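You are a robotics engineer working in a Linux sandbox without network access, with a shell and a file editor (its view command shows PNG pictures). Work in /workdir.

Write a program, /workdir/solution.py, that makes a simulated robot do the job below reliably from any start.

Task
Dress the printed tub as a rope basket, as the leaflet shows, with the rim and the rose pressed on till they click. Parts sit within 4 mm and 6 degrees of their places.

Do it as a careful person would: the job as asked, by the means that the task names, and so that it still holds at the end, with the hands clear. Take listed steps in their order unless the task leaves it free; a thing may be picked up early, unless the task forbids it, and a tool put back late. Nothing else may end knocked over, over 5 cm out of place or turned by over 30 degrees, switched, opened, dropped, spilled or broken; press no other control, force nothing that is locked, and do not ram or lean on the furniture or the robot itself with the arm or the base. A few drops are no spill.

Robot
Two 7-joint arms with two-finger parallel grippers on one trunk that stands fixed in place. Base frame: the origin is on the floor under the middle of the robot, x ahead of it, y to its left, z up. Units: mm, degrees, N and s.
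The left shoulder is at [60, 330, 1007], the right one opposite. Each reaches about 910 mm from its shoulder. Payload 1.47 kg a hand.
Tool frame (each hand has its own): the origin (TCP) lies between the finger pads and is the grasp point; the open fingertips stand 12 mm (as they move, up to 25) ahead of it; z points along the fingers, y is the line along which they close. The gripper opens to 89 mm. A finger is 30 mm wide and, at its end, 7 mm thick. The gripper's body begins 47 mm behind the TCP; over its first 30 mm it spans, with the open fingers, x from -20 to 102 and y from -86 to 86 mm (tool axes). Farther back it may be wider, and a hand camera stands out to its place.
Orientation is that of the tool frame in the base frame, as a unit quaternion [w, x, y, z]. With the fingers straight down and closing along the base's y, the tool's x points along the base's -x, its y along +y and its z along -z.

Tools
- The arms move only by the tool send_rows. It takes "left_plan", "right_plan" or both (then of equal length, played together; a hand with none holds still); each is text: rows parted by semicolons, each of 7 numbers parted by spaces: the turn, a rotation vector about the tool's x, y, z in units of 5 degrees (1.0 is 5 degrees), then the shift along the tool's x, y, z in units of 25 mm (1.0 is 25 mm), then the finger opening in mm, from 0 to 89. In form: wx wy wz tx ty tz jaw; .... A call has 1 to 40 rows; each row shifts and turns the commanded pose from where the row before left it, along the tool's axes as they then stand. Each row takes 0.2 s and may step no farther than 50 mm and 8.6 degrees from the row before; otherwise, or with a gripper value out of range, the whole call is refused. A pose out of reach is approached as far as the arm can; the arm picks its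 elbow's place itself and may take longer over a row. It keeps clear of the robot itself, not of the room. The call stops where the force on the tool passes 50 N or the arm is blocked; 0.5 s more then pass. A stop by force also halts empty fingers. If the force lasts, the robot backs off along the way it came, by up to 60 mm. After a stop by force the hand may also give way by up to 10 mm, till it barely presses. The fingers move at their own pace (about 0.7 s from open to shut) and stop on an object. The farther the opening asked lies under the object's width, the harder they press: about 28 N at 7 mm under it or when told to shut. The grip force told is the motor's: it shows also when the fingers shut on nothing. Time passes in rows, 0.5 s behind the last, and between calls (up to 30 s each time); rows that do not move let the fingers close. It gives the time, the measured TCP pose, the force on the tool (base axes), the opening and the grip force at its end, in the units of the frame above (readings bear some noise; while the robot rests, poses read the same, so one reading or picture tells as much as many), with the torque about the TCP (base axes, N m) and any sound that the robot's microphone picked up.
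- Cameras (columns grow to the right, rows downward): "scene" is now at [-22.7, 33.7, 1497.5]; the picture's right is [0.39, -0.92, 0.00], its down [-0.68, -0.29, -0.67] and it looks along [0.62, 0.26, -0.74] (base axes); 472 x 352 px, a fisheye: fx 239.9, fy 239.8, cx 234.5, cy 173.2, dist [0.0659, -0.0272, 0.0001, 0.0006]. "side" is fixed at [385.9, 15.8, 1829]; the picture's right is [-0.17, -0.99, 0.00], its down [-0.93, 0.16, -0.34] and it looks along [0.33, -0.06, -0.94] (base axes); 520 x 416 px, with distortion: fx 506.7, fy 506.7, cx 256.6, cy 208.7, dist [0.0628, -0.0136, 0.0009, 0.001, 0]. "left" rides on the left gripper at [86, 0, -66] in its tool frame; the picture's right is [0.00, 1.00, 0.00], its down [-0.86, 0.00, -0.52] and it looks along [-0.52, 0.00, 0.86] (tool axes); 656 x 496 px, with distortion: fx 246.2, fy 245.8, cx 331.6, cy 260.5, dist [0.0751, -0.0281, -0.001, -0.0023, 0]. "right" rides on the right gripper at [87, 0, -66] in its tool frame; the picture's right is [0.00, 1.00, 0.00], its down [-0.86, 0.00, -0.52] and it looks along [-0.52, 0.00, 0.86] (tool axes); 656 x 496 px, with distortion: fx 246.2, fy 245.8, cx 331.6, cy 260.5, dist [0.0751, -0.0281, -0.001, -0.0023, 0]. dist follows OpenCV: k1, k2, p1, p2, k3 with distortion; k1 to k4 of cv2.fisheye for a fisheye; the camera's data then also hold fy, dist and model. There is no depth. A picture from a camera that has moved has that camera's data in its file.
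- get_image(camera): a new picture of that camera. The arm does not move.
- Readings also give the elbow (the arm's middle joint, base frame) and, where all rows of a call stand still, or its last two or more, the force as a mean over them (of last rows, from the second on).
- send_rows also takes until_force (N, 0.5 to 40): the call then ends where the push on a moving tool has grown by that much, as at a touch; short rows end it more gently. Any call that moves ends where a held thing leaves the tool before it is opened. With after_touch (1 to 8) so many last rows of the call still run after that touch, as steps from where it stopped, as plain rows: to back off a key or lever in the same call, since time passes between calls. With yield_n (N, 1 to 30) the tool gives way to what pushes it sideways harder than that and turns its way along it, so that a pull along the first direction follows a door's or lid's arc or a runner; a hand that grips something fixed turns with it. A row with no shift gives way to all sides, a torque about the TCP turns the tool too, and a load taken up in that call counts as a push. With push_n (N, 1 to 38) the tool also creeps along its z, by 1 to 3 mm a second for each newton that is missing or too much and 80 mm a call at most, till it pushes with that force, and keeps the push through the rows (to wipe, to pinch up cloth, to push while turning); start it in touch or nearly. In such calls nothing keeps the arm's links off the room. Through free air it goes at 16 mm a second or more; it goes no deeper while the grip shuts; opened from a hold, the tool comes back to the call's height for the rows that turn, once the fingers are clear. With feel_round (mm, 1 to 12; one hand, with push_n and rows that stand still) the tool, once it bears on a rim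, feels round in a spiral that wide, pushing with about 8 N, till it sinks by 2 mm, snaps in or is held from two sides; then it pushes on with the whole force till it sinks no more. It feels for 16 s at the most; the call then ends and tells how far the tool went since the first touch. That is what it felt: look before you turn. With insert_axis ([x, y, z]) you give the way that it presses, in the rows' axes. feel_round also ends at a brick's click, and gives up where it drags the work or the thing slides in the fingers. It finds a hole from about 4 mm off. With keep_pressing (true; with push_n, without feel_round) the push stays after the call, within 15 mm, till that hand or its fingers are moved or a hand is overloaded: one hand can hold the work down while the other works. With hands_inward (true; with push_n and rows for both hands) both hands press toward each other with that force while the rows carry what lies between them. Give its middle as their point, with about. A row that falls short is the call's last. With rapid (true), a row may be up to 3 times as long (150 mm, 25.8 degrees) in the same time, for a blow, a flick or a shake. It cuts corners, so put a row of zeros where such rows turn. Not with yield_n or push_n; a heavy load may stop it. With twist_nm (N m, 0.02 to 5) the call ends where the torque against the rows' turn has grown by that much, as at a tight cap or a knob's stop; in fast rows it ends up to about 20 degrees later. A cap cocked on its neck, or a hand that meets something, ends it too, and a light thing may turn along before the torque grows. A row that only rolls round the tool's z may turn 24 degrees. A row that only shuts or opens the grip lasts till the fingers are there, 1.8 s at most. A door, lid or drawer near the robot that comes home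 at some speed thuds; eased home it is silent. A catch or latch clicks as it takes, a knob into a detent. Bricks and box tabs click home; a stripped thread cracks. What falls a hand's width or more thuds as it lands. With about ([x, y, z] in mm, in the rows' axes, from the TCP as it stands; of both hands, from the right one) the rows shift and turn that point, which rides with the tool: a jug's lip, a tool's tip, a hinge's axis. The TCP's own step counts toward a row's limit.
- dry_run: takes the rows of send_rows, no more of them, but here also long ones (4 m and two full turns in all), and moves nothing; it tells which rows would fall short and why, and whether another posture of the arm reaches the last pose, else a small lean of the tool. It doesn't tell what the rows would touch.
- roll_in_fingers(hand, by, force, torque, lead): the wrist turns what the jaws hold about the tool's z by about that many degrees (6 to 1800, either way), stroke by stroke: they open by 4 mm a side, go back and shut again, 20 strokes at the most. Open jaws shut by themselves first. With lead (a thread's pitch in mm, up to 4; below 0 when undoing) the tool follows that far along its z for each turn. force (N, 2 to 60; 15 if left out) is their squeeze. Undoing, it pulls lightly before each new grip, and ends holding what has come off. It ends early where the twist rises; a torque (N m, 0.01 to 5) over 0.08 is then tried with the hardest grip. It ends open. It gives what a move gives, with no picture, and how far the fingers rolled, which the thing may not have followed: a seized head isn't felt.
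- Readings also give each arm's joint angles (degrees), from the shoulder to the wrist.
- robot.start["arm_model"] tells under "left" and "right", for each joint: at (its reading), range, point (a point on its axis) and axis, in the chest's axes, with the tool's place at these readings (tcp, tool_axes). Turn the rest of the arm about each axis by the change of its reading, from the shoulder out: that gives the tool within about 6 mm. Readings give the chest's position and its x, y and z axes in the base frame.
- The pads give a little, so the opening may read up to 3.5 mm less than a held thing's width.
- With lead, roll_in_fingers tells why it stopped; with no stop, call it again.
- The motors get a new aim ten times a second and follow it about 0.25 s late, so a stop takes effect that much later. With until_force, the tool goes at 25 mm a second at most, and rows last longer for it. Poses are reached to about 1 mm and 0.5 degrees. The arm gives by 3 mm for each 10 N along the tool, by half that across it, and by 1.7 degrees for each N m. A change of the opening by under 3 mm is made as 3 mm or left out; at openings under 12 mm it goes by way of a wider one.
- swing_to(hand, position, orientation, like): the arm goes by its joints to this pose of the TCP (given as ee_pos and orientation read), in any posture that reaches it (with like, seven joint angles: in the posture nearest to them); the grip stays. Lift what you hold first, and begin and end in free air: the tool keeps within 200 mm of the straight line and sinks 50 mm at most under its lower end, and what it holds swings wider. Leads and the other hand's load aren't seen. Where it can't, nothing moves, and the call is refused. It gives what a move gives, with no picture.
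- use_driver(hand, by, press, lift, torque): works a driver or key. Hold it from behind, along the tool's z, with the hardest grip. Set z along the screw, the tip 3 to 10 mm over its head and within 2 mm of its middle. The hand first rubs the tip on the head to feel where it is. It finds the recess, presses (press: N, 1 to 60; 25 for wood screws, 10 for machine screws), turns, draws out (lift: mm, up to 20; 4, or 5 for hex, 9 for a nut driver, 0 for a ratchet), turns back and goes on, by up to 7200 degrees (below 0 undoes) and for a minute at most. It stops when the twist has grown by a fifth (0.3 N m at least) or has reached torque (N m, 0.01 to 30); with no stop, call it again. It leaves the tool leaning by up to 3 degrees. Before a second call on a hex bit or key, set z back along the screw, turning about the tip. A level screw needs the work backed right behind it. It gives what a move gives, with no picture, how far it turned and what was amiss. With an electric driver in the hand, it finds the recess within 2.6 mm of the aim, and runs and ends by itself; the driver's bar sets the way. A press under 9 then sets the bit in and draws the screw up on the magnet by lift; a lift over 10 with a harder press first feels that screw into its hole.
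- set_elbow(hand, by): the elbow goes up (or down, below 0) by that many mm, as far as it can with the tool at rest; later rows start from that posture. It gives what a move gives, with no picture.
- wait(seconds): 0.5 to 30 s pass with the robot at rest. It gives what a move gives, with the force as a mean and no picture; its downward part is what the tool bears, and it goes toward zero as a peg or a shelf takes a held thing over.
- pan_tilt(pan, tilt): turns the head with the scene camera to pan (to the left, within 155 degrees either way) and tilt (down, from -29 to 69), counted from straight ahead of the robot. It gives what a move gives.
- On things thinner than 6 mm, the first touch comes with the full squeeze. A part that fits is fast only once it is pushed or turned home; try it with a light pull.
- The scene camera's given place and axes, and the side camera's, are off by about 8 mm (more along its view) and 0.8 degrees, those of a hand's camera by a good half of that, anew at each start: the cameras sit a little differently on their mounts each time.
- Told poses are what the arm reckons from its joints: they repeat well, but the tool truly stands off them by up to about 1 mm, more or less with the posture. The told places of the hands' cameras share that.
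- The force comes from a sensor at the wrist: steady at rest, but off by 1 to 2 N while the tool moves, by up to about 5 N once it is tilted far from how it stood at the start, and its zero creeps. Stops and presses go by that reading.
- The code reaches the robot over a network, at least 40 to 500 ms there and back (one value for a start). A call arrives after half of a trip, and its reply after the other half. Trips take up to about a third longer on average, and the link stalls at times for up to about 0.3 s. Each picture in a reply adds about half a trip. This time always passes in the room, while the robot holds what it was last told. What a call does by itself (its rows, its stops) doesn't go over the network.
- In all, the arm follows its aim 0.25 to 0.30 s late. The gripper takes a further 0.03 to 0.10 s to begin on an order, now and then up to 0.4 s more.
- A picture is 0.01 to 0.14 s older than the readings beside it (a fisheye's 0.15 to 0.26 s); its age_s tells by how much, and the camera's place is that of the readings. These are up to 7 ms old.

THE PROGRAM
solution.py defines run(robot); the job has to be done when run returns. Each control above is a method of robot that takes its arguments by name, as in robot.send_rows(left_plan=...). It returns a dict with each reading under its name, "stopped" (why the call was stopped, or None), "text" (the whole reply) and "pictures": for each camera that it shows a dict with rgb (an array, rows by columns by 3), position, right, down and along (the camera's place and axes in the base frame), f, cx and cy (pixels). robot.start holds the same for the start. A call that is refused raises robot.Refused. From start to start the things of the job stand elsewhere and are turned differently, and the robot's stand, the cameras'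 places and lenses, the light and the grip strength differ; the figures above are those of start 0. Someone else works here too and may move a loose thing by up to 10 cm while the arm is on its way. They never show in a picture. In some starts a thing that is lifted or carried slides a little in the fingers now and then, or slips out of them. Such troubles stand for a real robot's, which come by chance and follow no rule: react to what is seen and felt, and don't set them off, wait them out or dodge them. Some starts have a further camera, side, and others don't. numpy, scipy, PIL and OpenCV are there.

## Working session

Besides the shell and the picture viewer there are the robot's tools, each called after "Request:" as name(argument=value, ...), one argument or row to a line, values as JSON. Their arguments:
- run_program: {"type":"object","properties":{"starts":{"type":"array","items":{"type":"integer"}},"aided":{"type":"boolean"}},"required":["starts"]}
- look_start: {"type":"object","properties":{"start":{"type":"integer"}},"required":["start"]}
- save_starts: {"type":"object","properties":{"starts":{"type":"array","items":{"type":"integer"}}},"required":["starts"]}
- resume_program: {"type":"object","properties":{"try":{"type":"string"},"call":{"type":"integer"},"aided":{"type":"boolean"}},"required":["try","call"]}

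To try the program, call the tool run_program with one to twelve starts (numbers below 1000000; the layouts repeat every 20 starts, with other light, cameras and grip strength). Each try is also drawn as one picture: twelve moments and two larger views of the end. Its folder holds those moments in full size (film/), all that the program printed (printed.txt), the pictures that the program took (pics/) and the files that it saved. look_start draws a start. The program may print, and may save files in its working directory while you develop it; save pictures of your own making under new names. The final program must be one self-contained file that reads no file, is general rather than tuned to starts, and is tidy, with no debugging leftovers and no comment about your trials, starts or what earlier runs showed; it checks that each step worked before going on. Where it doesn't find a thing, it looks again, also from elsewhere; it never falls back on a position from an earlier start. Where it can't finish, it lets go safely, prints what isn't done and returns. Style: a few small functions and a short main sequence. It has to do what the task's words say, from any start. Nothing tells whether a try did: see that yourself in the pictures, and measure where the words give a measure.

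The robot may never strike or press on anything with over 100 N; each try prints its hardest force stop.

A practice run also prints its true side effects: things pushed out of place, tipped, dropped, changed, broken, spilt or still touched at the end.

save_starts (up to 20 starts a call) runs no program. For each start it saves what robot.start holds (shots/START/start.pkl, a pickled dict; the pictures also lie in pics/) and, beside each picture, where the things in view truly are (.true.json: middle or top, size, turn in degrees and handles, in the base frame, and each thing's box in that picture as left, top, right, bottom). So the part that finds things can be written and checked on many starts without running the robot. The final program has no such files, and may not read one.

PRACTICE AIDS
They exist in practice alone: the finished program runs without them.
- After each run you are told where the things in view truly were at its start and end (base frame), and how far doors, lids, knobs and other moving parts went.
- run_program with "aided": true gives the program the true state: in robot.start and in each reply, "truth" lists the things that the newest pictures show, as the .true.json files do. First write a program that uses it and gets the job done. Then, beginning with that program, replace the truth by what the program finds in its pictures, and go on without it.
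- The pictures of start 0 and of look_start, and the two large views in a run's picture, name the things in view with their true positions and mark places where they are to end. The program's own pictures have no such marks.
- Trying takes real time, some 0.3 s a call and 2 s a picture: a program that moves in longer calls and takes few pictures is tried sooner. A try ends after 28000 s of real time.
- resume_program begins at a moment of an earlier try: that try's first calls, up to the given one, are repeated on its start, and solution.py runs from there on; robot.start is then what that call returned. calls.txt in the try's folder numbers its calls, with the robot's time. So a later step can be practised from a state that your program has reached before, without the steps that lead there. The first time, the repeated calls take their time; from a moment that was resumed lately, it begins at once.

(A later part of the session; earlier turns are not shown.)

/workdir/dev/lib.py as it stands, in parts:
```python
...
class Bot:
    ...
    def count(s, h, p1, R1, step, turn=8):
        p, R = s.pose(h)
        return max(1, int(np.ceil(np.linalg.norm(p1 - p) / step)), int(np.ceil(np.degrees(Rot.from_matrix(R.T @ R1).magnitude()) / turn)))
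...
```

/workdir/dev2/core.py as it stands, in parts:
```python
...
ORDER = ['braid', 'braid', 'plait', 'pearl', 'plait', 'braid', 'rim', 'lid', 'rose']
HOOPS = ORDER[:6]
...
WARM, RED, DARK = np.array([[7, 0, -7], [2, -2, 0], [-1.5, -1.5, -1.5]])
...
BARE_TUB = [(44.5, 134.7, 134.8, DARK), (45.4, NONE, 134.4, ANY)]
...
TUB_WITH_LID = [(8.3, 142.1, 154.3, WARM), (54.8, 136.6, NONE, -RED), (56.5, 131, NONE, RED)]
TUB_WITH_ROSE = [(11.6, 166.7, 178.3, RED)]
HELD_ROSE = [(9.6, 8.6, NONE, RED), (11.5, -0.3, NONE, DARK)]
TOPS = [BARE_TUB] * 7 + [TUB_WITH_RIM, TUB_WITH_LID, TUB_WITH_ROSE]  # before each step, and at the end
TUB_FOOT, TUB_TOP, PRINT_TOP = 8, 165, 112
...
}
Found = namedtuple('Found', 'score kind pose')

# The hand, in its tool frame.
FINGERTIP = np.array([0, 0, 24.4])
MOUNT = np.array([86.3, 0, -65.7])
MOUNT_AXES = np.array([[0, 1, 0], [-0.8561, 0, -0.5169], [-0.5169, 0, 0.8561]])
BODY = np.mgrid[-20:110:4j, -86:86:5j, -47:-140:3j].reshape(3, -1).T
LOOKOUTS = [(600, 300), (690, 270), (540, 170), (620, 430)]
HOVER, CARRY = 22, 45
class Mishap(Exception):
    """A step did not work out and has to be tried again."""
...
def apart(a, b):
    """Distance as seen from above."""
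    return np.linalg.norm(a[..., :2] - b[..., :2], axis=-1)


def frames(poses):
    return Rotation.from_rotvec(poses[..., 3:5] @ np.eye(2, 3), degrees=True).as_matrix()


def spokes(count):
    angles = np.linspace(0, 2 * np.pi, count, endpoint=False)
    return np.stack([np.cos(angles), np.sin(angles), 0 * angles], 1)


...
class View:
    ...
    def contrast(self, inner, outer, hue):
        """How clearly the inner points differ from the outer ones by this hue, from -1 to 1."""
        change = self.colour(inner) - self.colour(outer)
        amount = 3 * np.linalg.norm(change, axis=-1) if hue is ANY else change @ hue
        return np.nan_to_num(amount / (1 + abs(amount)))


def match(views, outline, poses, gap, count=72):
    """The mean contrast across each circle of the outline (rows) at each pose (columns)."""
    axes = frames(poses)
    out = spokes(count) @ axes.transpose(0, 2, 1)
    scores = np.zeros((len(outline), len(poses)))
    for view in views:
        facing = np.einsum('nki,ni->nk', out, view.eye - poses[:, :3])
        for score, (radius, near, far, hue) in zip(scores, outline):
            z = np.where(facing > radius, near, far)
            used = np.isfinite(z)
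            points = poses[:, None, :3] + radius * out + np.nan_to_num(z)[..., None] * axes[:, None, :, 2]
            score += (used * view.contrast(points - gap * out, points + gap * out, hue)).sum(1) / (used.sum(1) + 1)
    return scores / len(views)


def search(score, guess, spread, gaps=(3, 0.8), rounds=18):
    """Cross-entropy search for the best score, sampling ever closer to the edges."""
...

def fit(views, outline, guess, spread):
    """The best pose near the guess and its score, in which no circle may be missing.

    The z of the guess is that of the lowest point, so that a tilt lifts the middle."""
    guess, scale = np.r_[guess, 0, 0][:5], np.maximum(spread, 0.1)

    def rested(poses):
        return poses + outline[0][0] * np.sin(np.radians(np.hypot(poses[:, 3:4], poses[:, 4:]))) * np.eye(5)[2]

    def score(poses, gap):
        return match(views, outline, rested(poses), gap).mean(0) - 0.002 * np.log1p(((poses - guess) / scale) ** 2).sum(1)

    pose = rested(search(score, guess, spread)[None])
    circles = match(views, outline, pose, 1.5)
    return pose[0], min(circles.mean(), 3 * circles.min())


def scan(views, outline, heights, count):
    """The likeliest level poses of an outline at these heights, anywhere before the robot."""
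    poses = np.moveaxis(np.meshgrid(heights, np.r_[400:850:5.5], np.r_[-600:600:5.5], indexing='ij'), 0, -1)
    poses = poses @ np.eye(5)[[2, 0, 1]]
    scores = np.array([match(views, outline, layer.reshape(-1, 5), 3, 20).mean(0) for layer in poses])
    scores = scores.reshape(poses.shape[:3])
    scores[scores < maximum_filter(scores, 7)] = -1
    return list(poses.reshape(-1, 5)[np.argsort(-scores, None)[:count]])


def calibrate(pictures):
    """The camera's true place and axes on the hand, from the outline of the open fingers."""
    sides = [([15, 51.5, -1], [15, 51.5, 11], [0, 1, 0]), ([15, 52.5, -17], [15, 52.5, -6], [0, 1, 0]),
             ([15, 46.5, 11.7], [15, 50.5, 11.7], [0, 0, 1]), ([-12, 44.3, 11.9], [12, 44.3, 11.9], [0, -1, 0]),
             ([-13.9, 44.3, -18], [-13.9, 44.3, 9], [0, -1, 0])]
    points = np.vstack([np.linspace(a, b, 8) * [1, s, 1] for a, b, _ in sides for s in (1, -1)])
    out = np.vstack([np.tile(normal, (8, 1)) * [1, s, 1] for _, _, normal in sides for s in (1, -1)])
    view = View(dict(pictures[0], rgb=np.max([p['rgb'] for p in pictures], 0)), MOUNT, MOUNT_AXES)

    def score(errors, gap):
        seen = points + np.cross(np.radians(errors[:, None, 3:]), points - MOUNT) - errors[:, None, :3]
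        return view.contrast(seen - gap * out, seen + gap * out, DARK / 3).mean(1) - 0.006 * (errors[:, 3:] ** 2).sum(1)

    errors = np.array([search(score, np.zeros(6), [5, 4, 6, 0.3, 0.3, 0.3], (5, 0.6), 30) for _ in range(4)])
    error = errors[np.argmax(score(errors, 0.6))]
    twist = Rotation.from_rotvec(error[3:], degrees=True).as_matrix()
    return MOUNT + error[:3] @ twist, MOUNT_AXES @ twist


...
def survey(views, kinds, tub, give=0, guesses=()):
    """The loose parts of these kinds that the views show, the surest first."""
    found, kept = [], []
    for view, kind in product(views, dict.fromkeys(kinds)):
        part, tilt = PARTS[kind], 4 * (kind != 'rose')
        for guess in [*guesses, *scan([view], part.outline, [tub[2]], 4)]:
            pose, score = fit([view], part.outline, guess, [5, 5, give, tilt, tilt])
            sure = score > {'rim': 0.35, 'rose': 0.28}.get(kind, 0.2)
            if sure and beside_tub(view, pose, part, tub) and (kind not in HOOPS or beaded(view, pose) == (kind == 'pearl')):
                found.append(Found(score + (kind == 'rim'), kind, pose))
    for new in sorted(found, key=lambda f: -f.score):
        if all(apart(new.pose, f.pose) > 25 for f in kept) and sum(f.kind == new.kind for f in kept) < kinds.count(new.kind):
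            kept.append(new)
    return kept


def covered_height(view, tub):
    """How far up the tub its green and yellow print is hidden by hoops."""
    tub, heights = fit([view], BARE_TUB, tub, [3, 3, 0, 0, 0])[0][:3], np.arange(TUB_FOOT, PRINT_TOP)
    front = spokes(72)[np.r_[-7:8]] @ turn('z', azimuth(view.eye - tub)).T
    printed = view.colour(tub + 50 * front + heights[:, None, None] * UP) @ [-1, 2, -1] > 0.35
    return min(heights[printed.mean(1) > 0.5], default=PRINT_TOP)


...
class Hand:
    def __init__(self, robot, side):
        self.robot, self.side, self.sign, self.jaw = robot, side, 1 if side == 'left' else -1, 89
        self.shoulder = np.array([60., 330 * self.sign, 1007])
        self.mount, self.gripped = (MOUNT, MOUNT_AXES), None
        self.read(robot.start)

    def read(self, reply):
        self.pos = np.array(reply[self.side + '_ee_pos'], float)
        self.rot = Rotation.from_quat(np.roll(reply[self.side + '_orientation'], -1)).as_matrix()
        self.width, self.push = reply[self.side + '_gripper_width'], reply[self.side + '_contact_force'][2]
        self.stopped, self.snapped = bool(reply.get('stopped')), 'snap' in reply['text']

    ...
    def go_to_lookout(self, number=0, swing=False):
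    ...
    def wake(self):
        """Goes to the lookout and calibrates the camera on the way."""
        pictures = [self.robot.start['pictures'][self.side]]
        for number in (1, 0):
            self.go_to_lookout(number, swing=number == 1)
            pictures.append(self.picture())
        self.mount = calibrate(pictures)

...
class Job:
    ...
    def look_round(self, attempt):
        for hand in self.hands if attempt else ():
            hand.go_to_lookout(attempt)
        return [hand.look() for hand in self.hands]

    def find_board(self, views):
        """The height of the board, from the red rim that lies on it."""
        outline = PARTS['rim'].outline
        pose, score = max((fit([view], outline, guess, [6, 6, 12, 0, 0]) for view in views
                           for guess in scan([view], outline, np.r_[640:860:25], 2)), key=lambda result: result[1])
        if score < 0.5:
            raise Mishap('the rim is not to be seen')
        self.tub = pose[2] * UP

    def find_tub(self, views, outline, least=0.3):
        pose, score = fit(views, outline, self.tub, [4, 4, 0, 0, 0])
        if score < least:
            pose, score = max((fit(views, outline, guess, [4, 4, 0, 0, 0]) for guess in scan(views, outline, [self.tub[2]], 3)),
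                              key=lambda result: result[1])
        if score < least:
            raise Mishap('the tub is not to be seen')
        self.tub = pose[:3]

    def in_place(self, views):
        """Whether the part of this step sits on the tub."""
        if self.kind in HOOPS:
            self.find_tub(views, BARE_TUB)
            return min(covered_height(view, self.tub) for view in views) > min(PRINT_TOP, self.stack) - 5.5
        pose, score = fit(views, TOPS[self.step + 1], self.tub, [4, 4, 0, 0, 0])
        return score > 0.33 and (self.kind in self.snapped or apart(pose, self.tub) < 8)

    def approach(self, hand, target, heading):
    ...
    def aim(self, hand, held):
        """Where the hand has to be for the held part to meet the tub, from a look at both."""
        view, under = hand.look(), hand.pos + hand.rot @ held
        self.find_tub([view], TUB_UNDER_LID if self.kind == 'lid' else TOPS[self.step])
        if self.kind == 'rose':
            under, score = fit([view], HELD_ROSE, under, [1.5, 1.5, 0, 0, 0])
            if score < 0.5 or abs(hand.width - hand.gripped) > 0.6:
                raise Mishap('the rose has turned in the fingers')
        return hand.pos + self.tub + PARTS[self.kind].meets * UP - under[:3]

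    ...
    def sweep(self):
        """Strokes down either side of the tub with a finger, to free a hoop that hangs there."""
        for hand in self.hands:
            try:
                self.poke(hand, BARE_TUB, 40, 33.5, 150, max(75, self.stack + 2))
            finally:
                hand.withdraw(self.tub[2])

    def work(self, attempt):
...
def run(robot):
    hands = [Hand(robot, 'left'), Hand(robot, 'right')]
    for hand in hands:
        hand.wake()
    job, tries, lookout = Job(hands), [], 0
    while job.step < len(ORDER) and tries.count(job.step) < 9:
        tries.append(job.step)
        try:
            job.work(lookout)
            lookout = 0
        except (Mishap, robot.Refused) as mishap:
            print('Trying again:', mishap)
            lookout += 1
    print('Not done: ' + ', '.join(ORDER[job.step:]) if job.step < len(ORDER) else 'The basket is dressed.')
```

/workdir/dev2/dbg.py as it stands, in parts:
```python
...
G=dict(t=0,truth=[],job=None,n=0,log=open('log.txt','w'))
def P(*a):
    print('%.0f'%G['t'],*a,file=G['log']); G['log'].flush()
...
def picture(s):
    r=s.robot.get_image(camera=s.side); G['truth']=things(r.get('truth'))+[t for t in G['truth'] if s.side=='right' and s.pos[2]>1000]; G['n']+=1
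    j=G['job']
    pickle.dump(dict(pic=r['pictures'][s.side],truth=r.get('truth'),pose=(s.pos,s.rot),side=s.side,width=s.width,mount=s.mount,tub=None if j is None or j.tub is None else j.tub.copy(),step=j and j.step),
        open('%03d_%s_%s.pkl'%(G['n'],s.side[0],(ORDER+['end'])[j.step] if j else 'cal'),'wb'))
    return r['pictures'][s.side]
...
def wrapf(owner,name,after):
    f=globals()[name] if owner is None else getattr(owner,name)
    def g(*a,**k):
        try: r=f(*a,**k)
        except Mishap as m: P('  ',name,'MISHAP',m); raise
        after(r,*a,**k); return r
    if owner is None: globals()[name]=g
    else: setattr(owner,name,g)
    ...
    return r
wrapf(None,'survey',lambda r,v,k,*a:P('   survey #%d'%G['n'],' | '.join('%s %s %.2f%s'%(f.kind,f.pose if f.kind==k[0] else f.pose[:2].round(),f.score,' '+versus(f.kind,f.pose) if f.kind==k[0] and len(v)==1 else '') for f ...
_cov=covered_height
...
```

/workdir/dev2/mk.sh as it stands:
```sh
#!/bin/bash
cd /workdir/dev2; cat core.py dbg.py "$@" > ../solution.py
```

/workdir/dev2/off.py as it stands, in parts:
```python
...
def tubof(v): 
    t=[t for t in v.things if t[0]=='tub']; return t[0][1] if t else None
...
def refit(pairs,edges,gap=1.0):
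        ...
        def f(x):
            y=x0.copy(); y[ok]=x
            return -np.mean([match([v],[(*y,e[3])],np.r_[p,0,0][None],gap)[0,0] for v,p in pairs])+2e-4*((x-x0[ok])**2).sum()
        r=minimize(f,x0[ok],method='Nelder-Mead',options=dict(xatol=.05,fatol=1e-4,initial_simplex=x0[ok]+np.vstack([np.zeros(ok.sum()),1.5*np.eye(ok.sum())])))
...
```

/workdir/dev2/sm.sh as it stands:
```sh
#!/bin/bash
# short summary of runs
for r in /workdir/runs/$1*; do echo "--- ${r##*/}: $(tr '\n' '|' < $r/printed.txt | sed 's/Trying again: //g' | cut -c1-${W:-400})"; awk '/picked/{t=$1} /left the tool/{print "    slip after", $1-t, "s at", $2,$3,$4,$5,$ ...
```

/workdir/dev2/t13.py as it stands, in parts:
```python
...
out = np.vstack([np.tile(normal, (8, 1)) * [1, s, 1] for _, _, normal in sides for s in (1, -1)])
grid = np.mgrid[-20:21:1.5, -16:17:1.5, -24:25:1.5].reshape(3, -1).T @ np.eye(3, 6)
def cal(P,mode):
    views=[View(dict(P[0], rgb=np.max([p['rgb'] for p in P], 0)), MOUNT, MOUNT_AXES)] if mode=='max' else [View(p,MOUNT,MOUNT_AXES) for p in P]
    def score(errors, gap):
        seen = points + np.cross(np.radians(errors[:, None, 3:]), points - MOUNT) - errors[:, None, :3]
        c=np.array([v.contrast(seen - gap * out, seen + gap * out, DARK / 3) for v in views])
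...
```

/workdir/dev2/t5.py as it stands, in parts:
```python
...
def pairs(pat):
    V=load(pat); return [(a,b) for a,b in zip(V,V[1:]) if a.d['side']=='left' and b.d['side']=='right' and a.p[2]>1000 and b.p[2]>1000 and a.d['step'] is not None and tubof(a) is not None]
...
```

View /workdir/v/a.png

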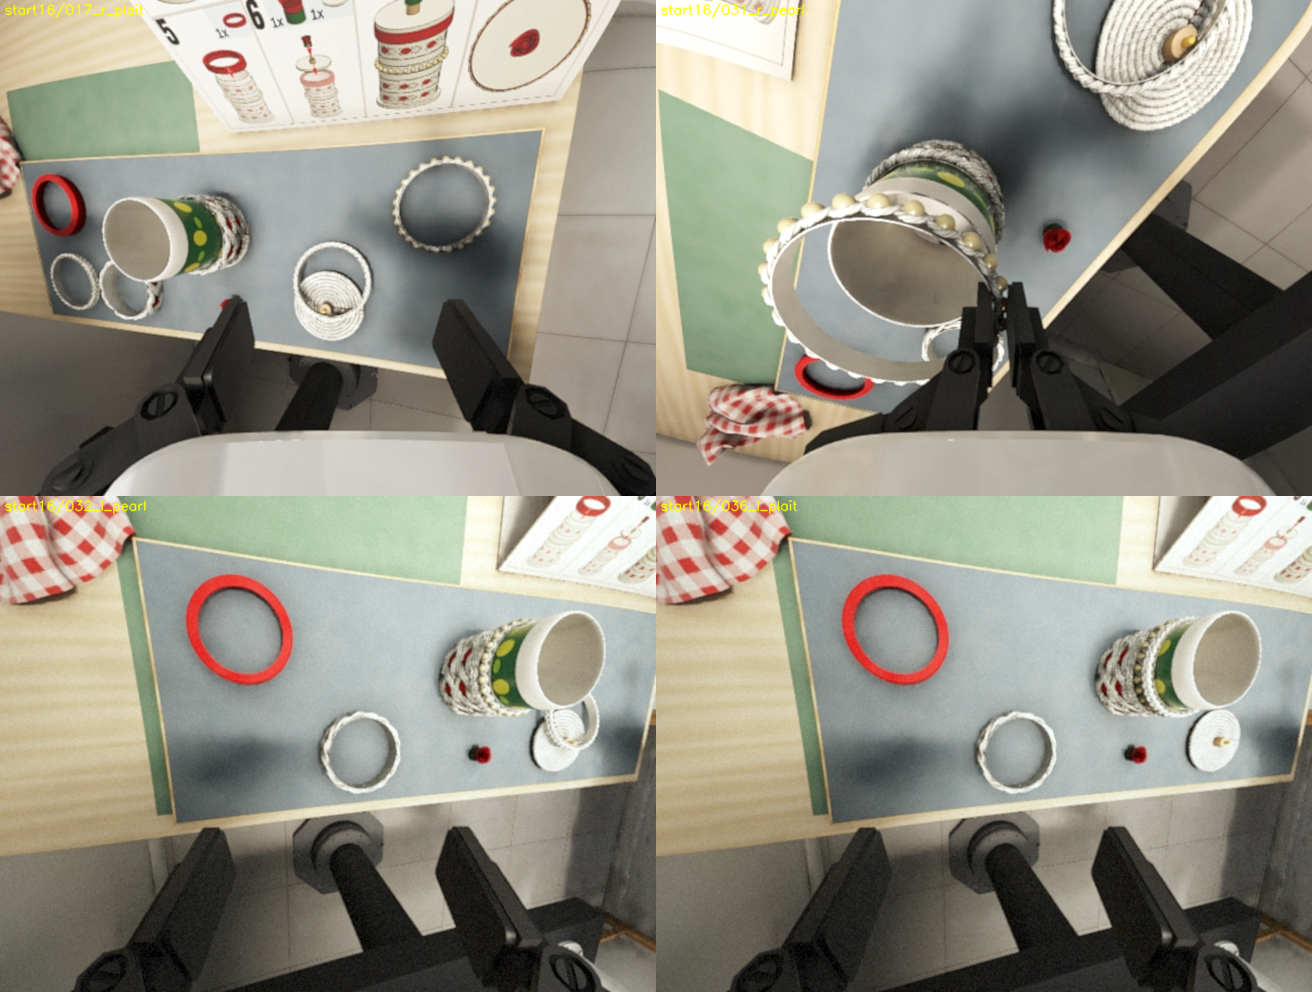

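```bash
cd /workdir/dev2 && for b in 023 031 032; do W=230 ./sm.sh $b; done; cat t5.py t9.py
```

```text
--- 023_start0: the rose does not go on|The basket is dressed.|
--- 023_start2: the fingers are empty|no plait is in sight and reach|no plait is in sight and reach|The basket is dressed.|
    slip after 6 s at right [ 616. -174.4 936.6] plait
--- 023_start4: the braid is not where it was|the fingers are empty|The basket is dressed.|
    slip after 5 s at right [ 683.3 -186. 918.6] pearl
--- 023_start5: the fingers are empty|the fingers are empty|the fingers are empty|the rose does not go on|the fingers met something|the tub is not to be seen|the fingers met something|the fingers met something|the fingers met something|the tub is
    slip after 9 s at left [664.2 25.3 931.3] F braid
    slip after 1 s at left [553.5 214.8 833.3] F braid
    slip after 3 s at right [580.4 -20.5 893.8] F rose
--- 023_start8: the fingers are empty|no plait is in sight and reach|the fingers are empty|the fingers are empty|The basket is dressed.|
    slip after 6 s at right [ 616. -173.3 934.4] plait
    slip after 5 s at left [696.5 182. 944.7] F braid
    slip after 5 s at left [695.5 180.2 933.4] F braid
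--- 023_start9: the plait is not where it was|no plait is in sight and reach|no plait is in sight and reach|no plait is in sight and reach|the plait is not where it was|no plait is in sight and reach|no plait is in sight and reach|no plait is in 
--- 031_start10: a braid hoop was neither loose nor in its place|a pearl hoop was neither loose nor in its place|no rim is in sight and reach|The basket is dressed.|
--- 031_start11: the braid is not where it was|The basket is dressed.|
--- 031_start12: The basket is dressed.|
--- 031_start13: the plait is not where it was|the fingers are empty|The basket is dressed.|
    slip after 5 s at right [ 683.4 -183.5 907.9] pearl
--- 031_start14: the plait does not go on|a plait hoop was neither loose nor in its place|The basket is dressed.|
--- 031_start15: the fingers are empty|a pearl hoop was neither loose nor in its place|a pearl hoop was neither loose nor in its place|a pearl hoop was neither loose nor in its place|the tub is not to be seen|no pearl is in sight and reach|no pear
    slip after 1 s at right [ 553.6 -364.3 823.5] plait
--- 031_start16: no pearl is in sight and reach|no pearl is in sight and reach|no pearl is in sight and reach|no pearl is in sight and reach|no pearl is in sight and reach|no pearl is in sight and reach|no pearl is in sight and reach|no pearl is i
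--- 031_start17: the braid is not where it was|The basket is dressed.|
--- 031_start18: The basket is dressed.|
--- 031_start19: the fingers are empty|the fingers are empty|The basket is dressed.|
    slip after 4 s at left [599.4 224.6 824.4] F plait
    slip after 3 s at left [611.9 170.7 822.6] F plait
--- 032_start14: The basket is dressed.|
--- 032_start15: the fingers are empty|The basket is dressed.|
    slip after 5 s at right [ 626.5 -138.4 917.1] lid
--- 032_start16: the fingers are empty|a plait hoop was neither loose nor in its place|a plait hoop was neither loose nor in its place|the fingers are empty|The basket is dressed.|
    slip after 4 s at right [ 610.9 -180.7 823.5] plait
    slip after 4 s at right [ 627.2 -133.7 950.9] lid
--- 032_start22: the lid does not go on|the rose does not go on|The basket is dressed.|
--- 032_start24: the fingers are empty|the braid is not where it was|a braid hoop was neither loose nor in its place|the rose has turned in the fingers|The basket is dressed.|
    slip after 3 s at right [ 696.5 -182.9 894. braid
--- 032_start25: the rose has turned in the fingers|The basket is dressed.|
--- 032_start28: the fingers are empty|a plait hoop was neither loose nor in its place|The basket is dressed.|
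    slip after 5 s at right [ 697.5 -182.6 944.9] braid
--- 032_start29: The basket is dressed.|
--- 032_start33: the braid is not where it was|no rim is in sight and reach|no rim is in sight and reach|the tub is not to be seen|the tub is not to be seen|no rim is in sight and reach|no rim is in sight and reach|no rim is in sight and reach|the
--- 032_start39: a braid hoop was neither loose nor in its place|a pearl hoop was neither loose nor in its place|the braid is not where it was|the tub is not to be seen|the tub is not to be seen|The basket is dressed.|
from off import *
def pairs(pat):
    V=load(pat); return [(a,b) for a,b in zip(V,V[1:]) if a.d['side']=='left' and b.d['side']=='right' and a.p[2]>1000 and b.p[2]>1000 and a.d['step'] is not None and tubof(a) is not None]
def judge(a,b,F,kinds):
    tub=tubof(a); T=[]
    for t in a.things+b.things:
        if t[0]!='tub' and apart(t[1],tub)>30 and not any(t[0]==u[0] and apart(t[1],u[1])<3 for u in T): T.append(t)
    out=[];E=[]
    for t in T:
        f=[f for f in F if apart(f.pose,t[1])<15]
        if not f: out.append('MISS %s %s t%d'%t)
        elif f[0].kind!=t[0]: out.append('WRONG %s as %s %.2f'%(t[0],f[0].kind,f[0].score))
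        else: E.append(np.r_[f[0].pose[:3]-t[1],np.hypot(*f[0].pose[3:])-t[2],f[0].score])
    out+=['FALSE %s %s %.2f'%(f.kind,f.pose,f.score) for f in F if all(apart(f.pose,t[1])>15 for t in T)]
    return out,E
if __name__=='__main__':
  spread=eval(sys.argv[1]); EE=[]; t0=time.time(); n=0
  for run in sys.argv[2:]:
    for a,b in pairs(run):
        kinds=ORDER[a.d['step']:]
        F=survey([a,b],kinds,tubof(a),spread); o,E=judge(a,b,F,kinds); EE+=E; n+=1
        if o: print(a.name,o)
  EE=np.array(EE); print(n,'pairs',(time.time()-t0)/n,'sd',EE.std(0),'max',abs(EE).max(0),'min score %.2f'%EE[:,4].min())
from off import *
from t5 import pairs
import collections
S=collections.defaultdict(list)
def state(a,b):
    t0=tubof(a); on=[t for t in a.things+b.things if t[0]!='tub' and apart(t[1],t0)<6 and t[2]<3]
    ks=[t[0] for t in on]
    return 9 if 'rose' in ks else 8 if 'lid' in ks else 7 if 'rim' in ks else 6
for run in sorted(glob.glob('/workdir/runs/032_start*')):
  errs=[]
  for a,b in pairs(run.split('/')[-1]+'/*'):
    if a.d['step']<5: continue
    st=state(a,b); t0=tubof(a); g=t0+np.r_[np.random.uniform(-2,2,2),0]
    lk=[i for i,l in enumerate(LOOKOUTS) if abs(l[0]-a.p[0])<5][0]
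    for k in (6,7,8,9):
        if abs(k-st)>1: continue
        r=[fit([v],TOPS[k],g,[4,4,0,0,0]) for v in (a,b)]
        S[st,k].append([r[0][1],r[1][1],apart(r[0][0],t0),apart(r[1][0],t0),lk,int(run[-2:])])
for k in sorted(S):
    A=np.array(S[k]); mx=A[:,:2].max(1); mn=A[:,:2].min(1)
    print('true',k[0],'model',k[1],len(A),'max-view: %.2f..%.2f  min-view: %.2f..%.2f'%(mx.min(),mx.max(),mn.min(),mn.max()),'err max',A[:,2:4].max())
    if k[0]==k[1]:
        for r in A[(mn<.4)|(A[:,2:4].max(1)>7)]: print('      %.2f %.2f'%tuple(r[:2]),r[2:])
```

```bash
cd /workdir/dev2 && cp core.py core_v2.py && python - <<'E'
import re
s=open('core.py').read()
def rep(a,b,n=1):
    global s
    assert s.count(a)==n,(a,s.count(a))
    s=s.replace(a,b)
rep('''def match(views, outline, poses, gap, count=72):
    """The mean contrast across each circle of the outline (rows) at each pose (columns)."""
    axes = frames(poses)
    out = spokes(count) @ axes.transpose(0, 2, 1)
    scores = np.zeros((len(outline), len(poses)))
    for view in views:
        facing = np.einsum('nki,ni->nk', out, view.eye - poses[:, :3])
        for score, (radius, near, far, hue) in zip(scores, outline):
            z = np.where(facing > radius, near, far)
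            used = np.isfinite(z)
            points = poses[:, None, :3] + radius * out + np.nan_to_num(z)[..., None] * axes[:, None, :, 2]
            score += (used * view.contrast(points - gap * out, points + gap * out, hue)).sum(1) / (used.sum(1) + 1)
    return scores / len(views)
''','''def match(view, outline, poses, gap, count=72):
    """The mean contrast across each circle of the outline (rows) at each pose (columns)."""
    axes, scores = frames(poses), []
    out = spokes(count) @ axes.transpose(0, 2, 1)
    facing = np.einsum('nki,ni->nk', out, view.eye - poses[:, :3])
    for radius, near, far, hue in outline:
        z = np.where(facing > radius, near, far)
        used = np.isfinite(z)
        points = poses[:, None, :3] + radius * out + np.nan_to_num(z)[..., None] * axes[:, None, :, 2]
        scores.append((used * view.contrast(points - gap * out, points + gap * out, hue)).sum(1) / (used.sum(1) + 1))
    return np.array(scores)
''')
rep('def fit(views, outline, guess, spread):','def fit(view, outline, guess, spread):')
rep('return match(views, outline, rested(poses), gap)','return match(view, outline, rested(poses), gap)')
rep('circles = match(views, outline, pose, 1.5)','circles = match(view, outline, pose, 1.5)')
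rep('''def scan(views, outline, heights, count):''','''def best(fits):
    return max(fits, key=lambda result: result[1])


def scan(view, outline, heights, count):''')
rep('match(views, outline, layer','match(view, outline, layer')
rep('''    errors = np.array([search(score, np.zeros(6), [5, 4, 6, 0.3, 0.3, 0.3], (5, 0.6), 30) for _ in range(4)])
    error = errors[np.argmax(score(errors, 0.6))]
''','''    grid = np.mgrid[-20:21:1.5, -16:17:1.5, -24:25:1.5].reshape(3, -1).T @ np.eye(3, 6)
    errors = np.array([search(score, guess, [1.5, 1.5, 1.5, 0.3, 0.3, 0.3], (2, 0.6), 30)
                       for guess in grid[np.argsort(-score(grid, 1.5))[:4]]])
    error = errors[np.argmax(score(errors, 0.6))]
''')
rep('*scan([view], part.outline','*scan(view, part.outline')
rep('pose, score = fit([view], part.outline','pose, score = fit(view, part.outline')
rep('fit([view], BARE_TUB','fit(view, BARE_TUB')
rep('''        pose, score = max((fit([view], outline, guess, [6, 6, 12, 0, 0]) for view in views
                           for guess in scan([view], outline, np.r_[640:860:25], 2)), key=lambda result: result[1])
''','''        pose, score = best(fit(view, outline, guess, [6, 6, 12, 0, 0])
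                           for view in views for guess in scan(view, outline, np.r_[640:860:25], 2))
''')
rep('''    def find_tub(self, views, outline, least=0.3):
        pose, score = fit(views, outline, self.tub, [4, 4, 0, 0, 0])
        if score < least:
            pose, score = max((fit(views, outline, guess, [4, 4, 0, 0, 0]) for guess in scan(views, outline, [self.tub[2]], 3)),
                              key=lambda result: result[1])
        if score < least:
''','''    def find_tub(self, views, outline):
        pose, score = best(fit(view, outline, self.tub, SIDEWAYS) for view in views)
        if score < 0.35:
            pose, score = best(fit(view, outline, guess, SIDEWAYS)
                               for view in views for guess in [self.tub, *scan(view, outline, [self.tub[2]], 3)])
        if score < 0.3:
''')
rep('''        pose, score = fit(views, TOPS[self.step + 1], self.tub, [4, 4, 0, 0, 0])
        return score > 0.33 and (self.kind in self.snapped or apart(pose, self.tub) < 8)
''','''        pose, score = best(fit(view, TOPS[self.step + 1], self.tub, SIDEWAYS) for view in views)
        return score > 0.35 and apart(pose, self.tub) < 16
''')
rep('fit([view], HELD_ROSE','fit(view, HELD_ROSE')
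rep("Found = namedtuple('Found', 'score kind pose')\n","Found = namedtuple('Found', 'score kind pose')\nSIDEWAYS = [4, 4, 0, 0, 0]  # how far a fit may stray for a level thing at a known height\n")
rep('(540, 170), (620, 430)]','(540, 170), (650, 370)]')
open('core.py','w').write(s)
for f in ('off.py','t9.py'):
    t=open(f).read().replace('match([v],','match(v,').replace('fit([v],','fit(v,'); open(f,'w').write(t)
E
cat > t15.py <<'E'
from off import *
from t5 import pairs
from t9b import state
import collections
S=collections.defaultdict(list)
for run in sorted(glob.glob('/workdir/runs/03[12]_start*')):
  if run.endswith('32_start33'): continue
  for i,(a,b) in enumerate(pairs(run.split('/')[-1]+'/*')):
    if a.d['step']<5 and i%3: continue
    st=state(a,b); t0=tubof(a); ang=np.random.uniform(0,6.3); g=t0+np.r_[np.cos(ang),np.sin(ang),0]*np.random.uniform(0,8)
    lk=[i for i,l in enumerate([(600, 300), (690, 270), (540, 170), (620, 430)]) if abs(l[0]-a.p[0])<5][0]
    if lk==3: continue
    for k in (st,st+1):
        if k>9: continue
        p,s=best(fit(v,TOPS[k],g,SIDEWAYS) for v in (a,b))
        S[st,k].append([s,apart(p,t0),apart(p,g),lk,int(run[-2:])])
np.set_printoptions(precision=2)
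for k in sorted(S):
    A=np.array(S[k]); print('true',k[0],'model',k[1],len(A),'score',np.sort(A[:,0])[[0,1,2,-3,-2,-1]],'err',np.sort(A[:,1])[[len(A)//2,-3,-2,-1]])
E
cat > t9b.py <<'E'
from off import *
def state(a,b):
    t0=tubof(a); on=[t for t in a.things+b.things if t[0]!='tub' and apart(t[1],t0)<6 and t[2]<3]
    ks=[t[0] for t in on]
    return 9 if 'rose' in ks else 8 if 'lid' in ks else 7 if 'rim' in ks else 6
E
time python t15.py
```

```text
true 6 model 6 74 score [0.56 0.57 0.57 0.7  0.7  0.71] err [3.23 6.   6.22 7.03]
true 6 model 7 74 score [-0.07 -0.06 -0.06  0.07  0.07  0.07] err [12.5  22.69 32.78 44.39]
true 7 model 7 37 score [0.5  0.51 0.51 0.62 0.62 0.62] err [ 3.35  8.77  9.55 10.59]
true 7 model 8 37 score [-0.08 -0.02  0.02  0.22  0.25  0.28] err [3.   8.38 9.36 9.78]
true 8 model 8 22 score [0.51 0.52 0.53 0.61 0.61 0.63] err [2.38 3.54 4.16 4.87]
true 8 model 9 22 score [0.03 0.03 0.04 0.08 0.09 0.09] err [31.61 36.84 36.85 37.88]
true 9 model 9 17 score [0.63 0.63 0.65 0.69 0.69 0.7 ] err [2.97 5.02 5.05 5.4 ]
real	1m0.312s
user	0m57.568s
sys	0m1.486s
```

```bash
cd /workdir/dev2 && cat > t16.py <<'E'
from off import *
from t5 import pairs
from t9b import state
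import collections
S=collections.defaultdict(list)
M=dict(enumerate(TOPS)); M[9]=TUB_WITH_ROSE+TUB_WITH_LID[1:]
for run in sorted(glob.glob('/workdir/runs/03[12]_start*')):
  if run.endswith('32_start33'): continue
  for i,(a,b) in enumerate(pairs(run.split('/')[-1]+'/*')):
    if a.d['step']<5: continue
    st=state(a,b); t0=tubof(a); g=t0+[60,-50,0]
    lk=[i for i,l in enumerate([(600, 300), (690, 270), (540, 170), (620, 430)]) if abs(l[0]-a.p[0])<5][0]
    if lk==3: continue
    for k in (st,st+1):
        if k>9 or k==6: continue
        p,s=best(fit(v,M[k],q,SIDEWAYS) for v in (a,b) for q in [g,*([t0] if k>st else []),*scan(v,M[k],[t0[2]],3)])
        S[st,k].append([s,apart(p,t0),lk,int(run[-2:])])
np.set_printoptions(precision=2)
for k in sorted(S):
    A=np.array(S[k]); print('true',k[0],'model',k[1],len(A),'score',np.sort(A[:,0])[[0,1,2,-3,-2,-1]],'err',np.sort(A[:,1])[[len(A)//2,-3,-2,-1]], 'best at',A[A[:,0].argmax(),1])
E
time python t16.py
```

```text
true 6 model 7 21 score [0.08 0.08 0.08 0.1  0.1  0.11] err [ 89.58 125.19 126.39 126.44] best at 80.00394158648614
true 7 model 7 37 score [0.5  0.51 0.51 0.62 0.62 0.62] err [ 3.39  8.76  9.53 10.58] best at 1.3507340335867049
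true 7 model 8 37 score [0.03 0.05 0.05 0.25 0.28 0.3 ] err [55.63 75.34 77.54 80.12] best at 70.5915825656441
true 8 model 8 22 score [0.51 0.52 0.53 0.61 0.61 0.63] err [2.4  3.54 4.18 4.86] best at 2.636381003199503
true 8 model 9 22 score [0.07 0.09 0.1  0.15 0.15 0.17] err [29.88 33.7  88.21 93.14] best at 28.63297272684294
true 9 model 9 17 score [0.54 0.55 0.55 0.59 0.6  0.6 ] err [2.3  2.75 3.26 4.18] best at 1.5129785544902903
real	3m55.028s
user	3m58.315s
sys	0m2.030s
```

```bash
cd /workdir/dev2 && python - <<'E'
s=open('core.py').read()
def rep(a,b,n=1):
    global s
    assert s.count(a)==n,(a,s.count(a))
    s=s.replace(a,b)
rep('TUB_WITH_ROSE = [(11.6, 166.7, 178.3, RED)]','TUB_WITH_ROSE = [(11.6, 166.7, 178.3, RED), *TUB_WITH_LID[1:]]')
rep('''    def find_tub(self, views, outline):
        pose, score = best(fit(view, outline, self.tub, SIDEWAYS) for view in views)
        if score < 0.35:
            pose, score = best(fit(view, outline, guess, SIDEWAYS)
                               for view in views for guess in [self.tub, *scan(view, outline, [self.tub[2]], 3)])
        if score < 0.3:
            raise Mishap('the tub is not to be seen')
        self.tub = pose[:3]
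''','''    def sees_tub(self, views, outline, least):
        """Whether the tub's top shows this outline, at its last place or elsewhere. Notes where."""
        pose, score = best(fit(view, outline, self.tub, SIDEWAYS) for view in views)
        if score < 0.4:
            pose, score = best(fit(view, outline, guess, SIDEWAYS)
                               for view in views for guess in [self.tub, *scan(view, outline, [self.tub[2]], 3)])
        if score > least:
            self.tub = pose[:3]
        return score > least

    def find_tub(self, views, outline):
        if not self.sees_tub(views, outline, 0.3):
            raise Mishap('the tub is not to be seen')
''')
rep('''        if self.kind in HOOPS:
            self.find_tub(views, BARE_TUB)
            return min(covered_height(view, self.tub) for view in views) > min(PRINT_TOP, self.stack) - 5.5
        pose, score = best(fit(view, TOPS[self.step + 1], self.tub, SIDEWAYS) for view in views)
        return score > 0.35 and apart(pose, self.tub) < 16
''','''        if self.kind not in HOOPS:
            return self.sees_tub(views, TOPS[self.step + 1], 0.4)
        self.find_tub(views, BARE_TUB)
        return min(covered_height(view, self.tub) for view in views) > min(PRINT_TOP, self.stack) - 5.5
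''')
rep('''        self.mount, self.gripped = (MOUNT, MOUNT_AXES), None
''','''        self.mount = self.gripped = None
''')
rep('''        for hand in self.hands if attempt else ():
            hand.go_to_lookout(attempt)
''','''        for hand in self.hands:
            if hand.mount is None:
                hand.wake()
            if attempt:
                hand.go_to_lookout(attempt)
''')
rep('''    hands = [Hand(robot, 'left'), Hand(robot, 'right')]
    for hand in hands:
        hand.wake()
    job, tries, lookout = Job(hands), [], 0
''','''    job, tries, lookout = Job([Hand(robot, 'left'), Hand(robot, 'right')]), [], 0
''')
open('core.py','w').write(s)
d=open('dbg.py').read()
d=d.replace("(ORDER+['end'])[j.step] if j else 'cal')","(ORDER+['end'])[j.step] if s.mount else 'cal')")
d=d.replace("wrapf(None,'survey'","_best=best\ndef best(f):\n    G['last']=_best(f); return G['last']\nwrapf(Hand,'wake',lambda r,s:P('   mount',s.side,s.mount[0]-MOUNT,Rotation.from_matrix(MOUNT_AXES.T@s.mount[1]).as_rotvec(degrees=True)))\nwrapf(None,'survey'")
open('dbg.py','w').write(d)
E
./mk.sh; python -c "import sys; sys.path.insert(0,'/workdir'); import os; os.chdir('/tmp'); import solution"
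```

```text
(no output)
```

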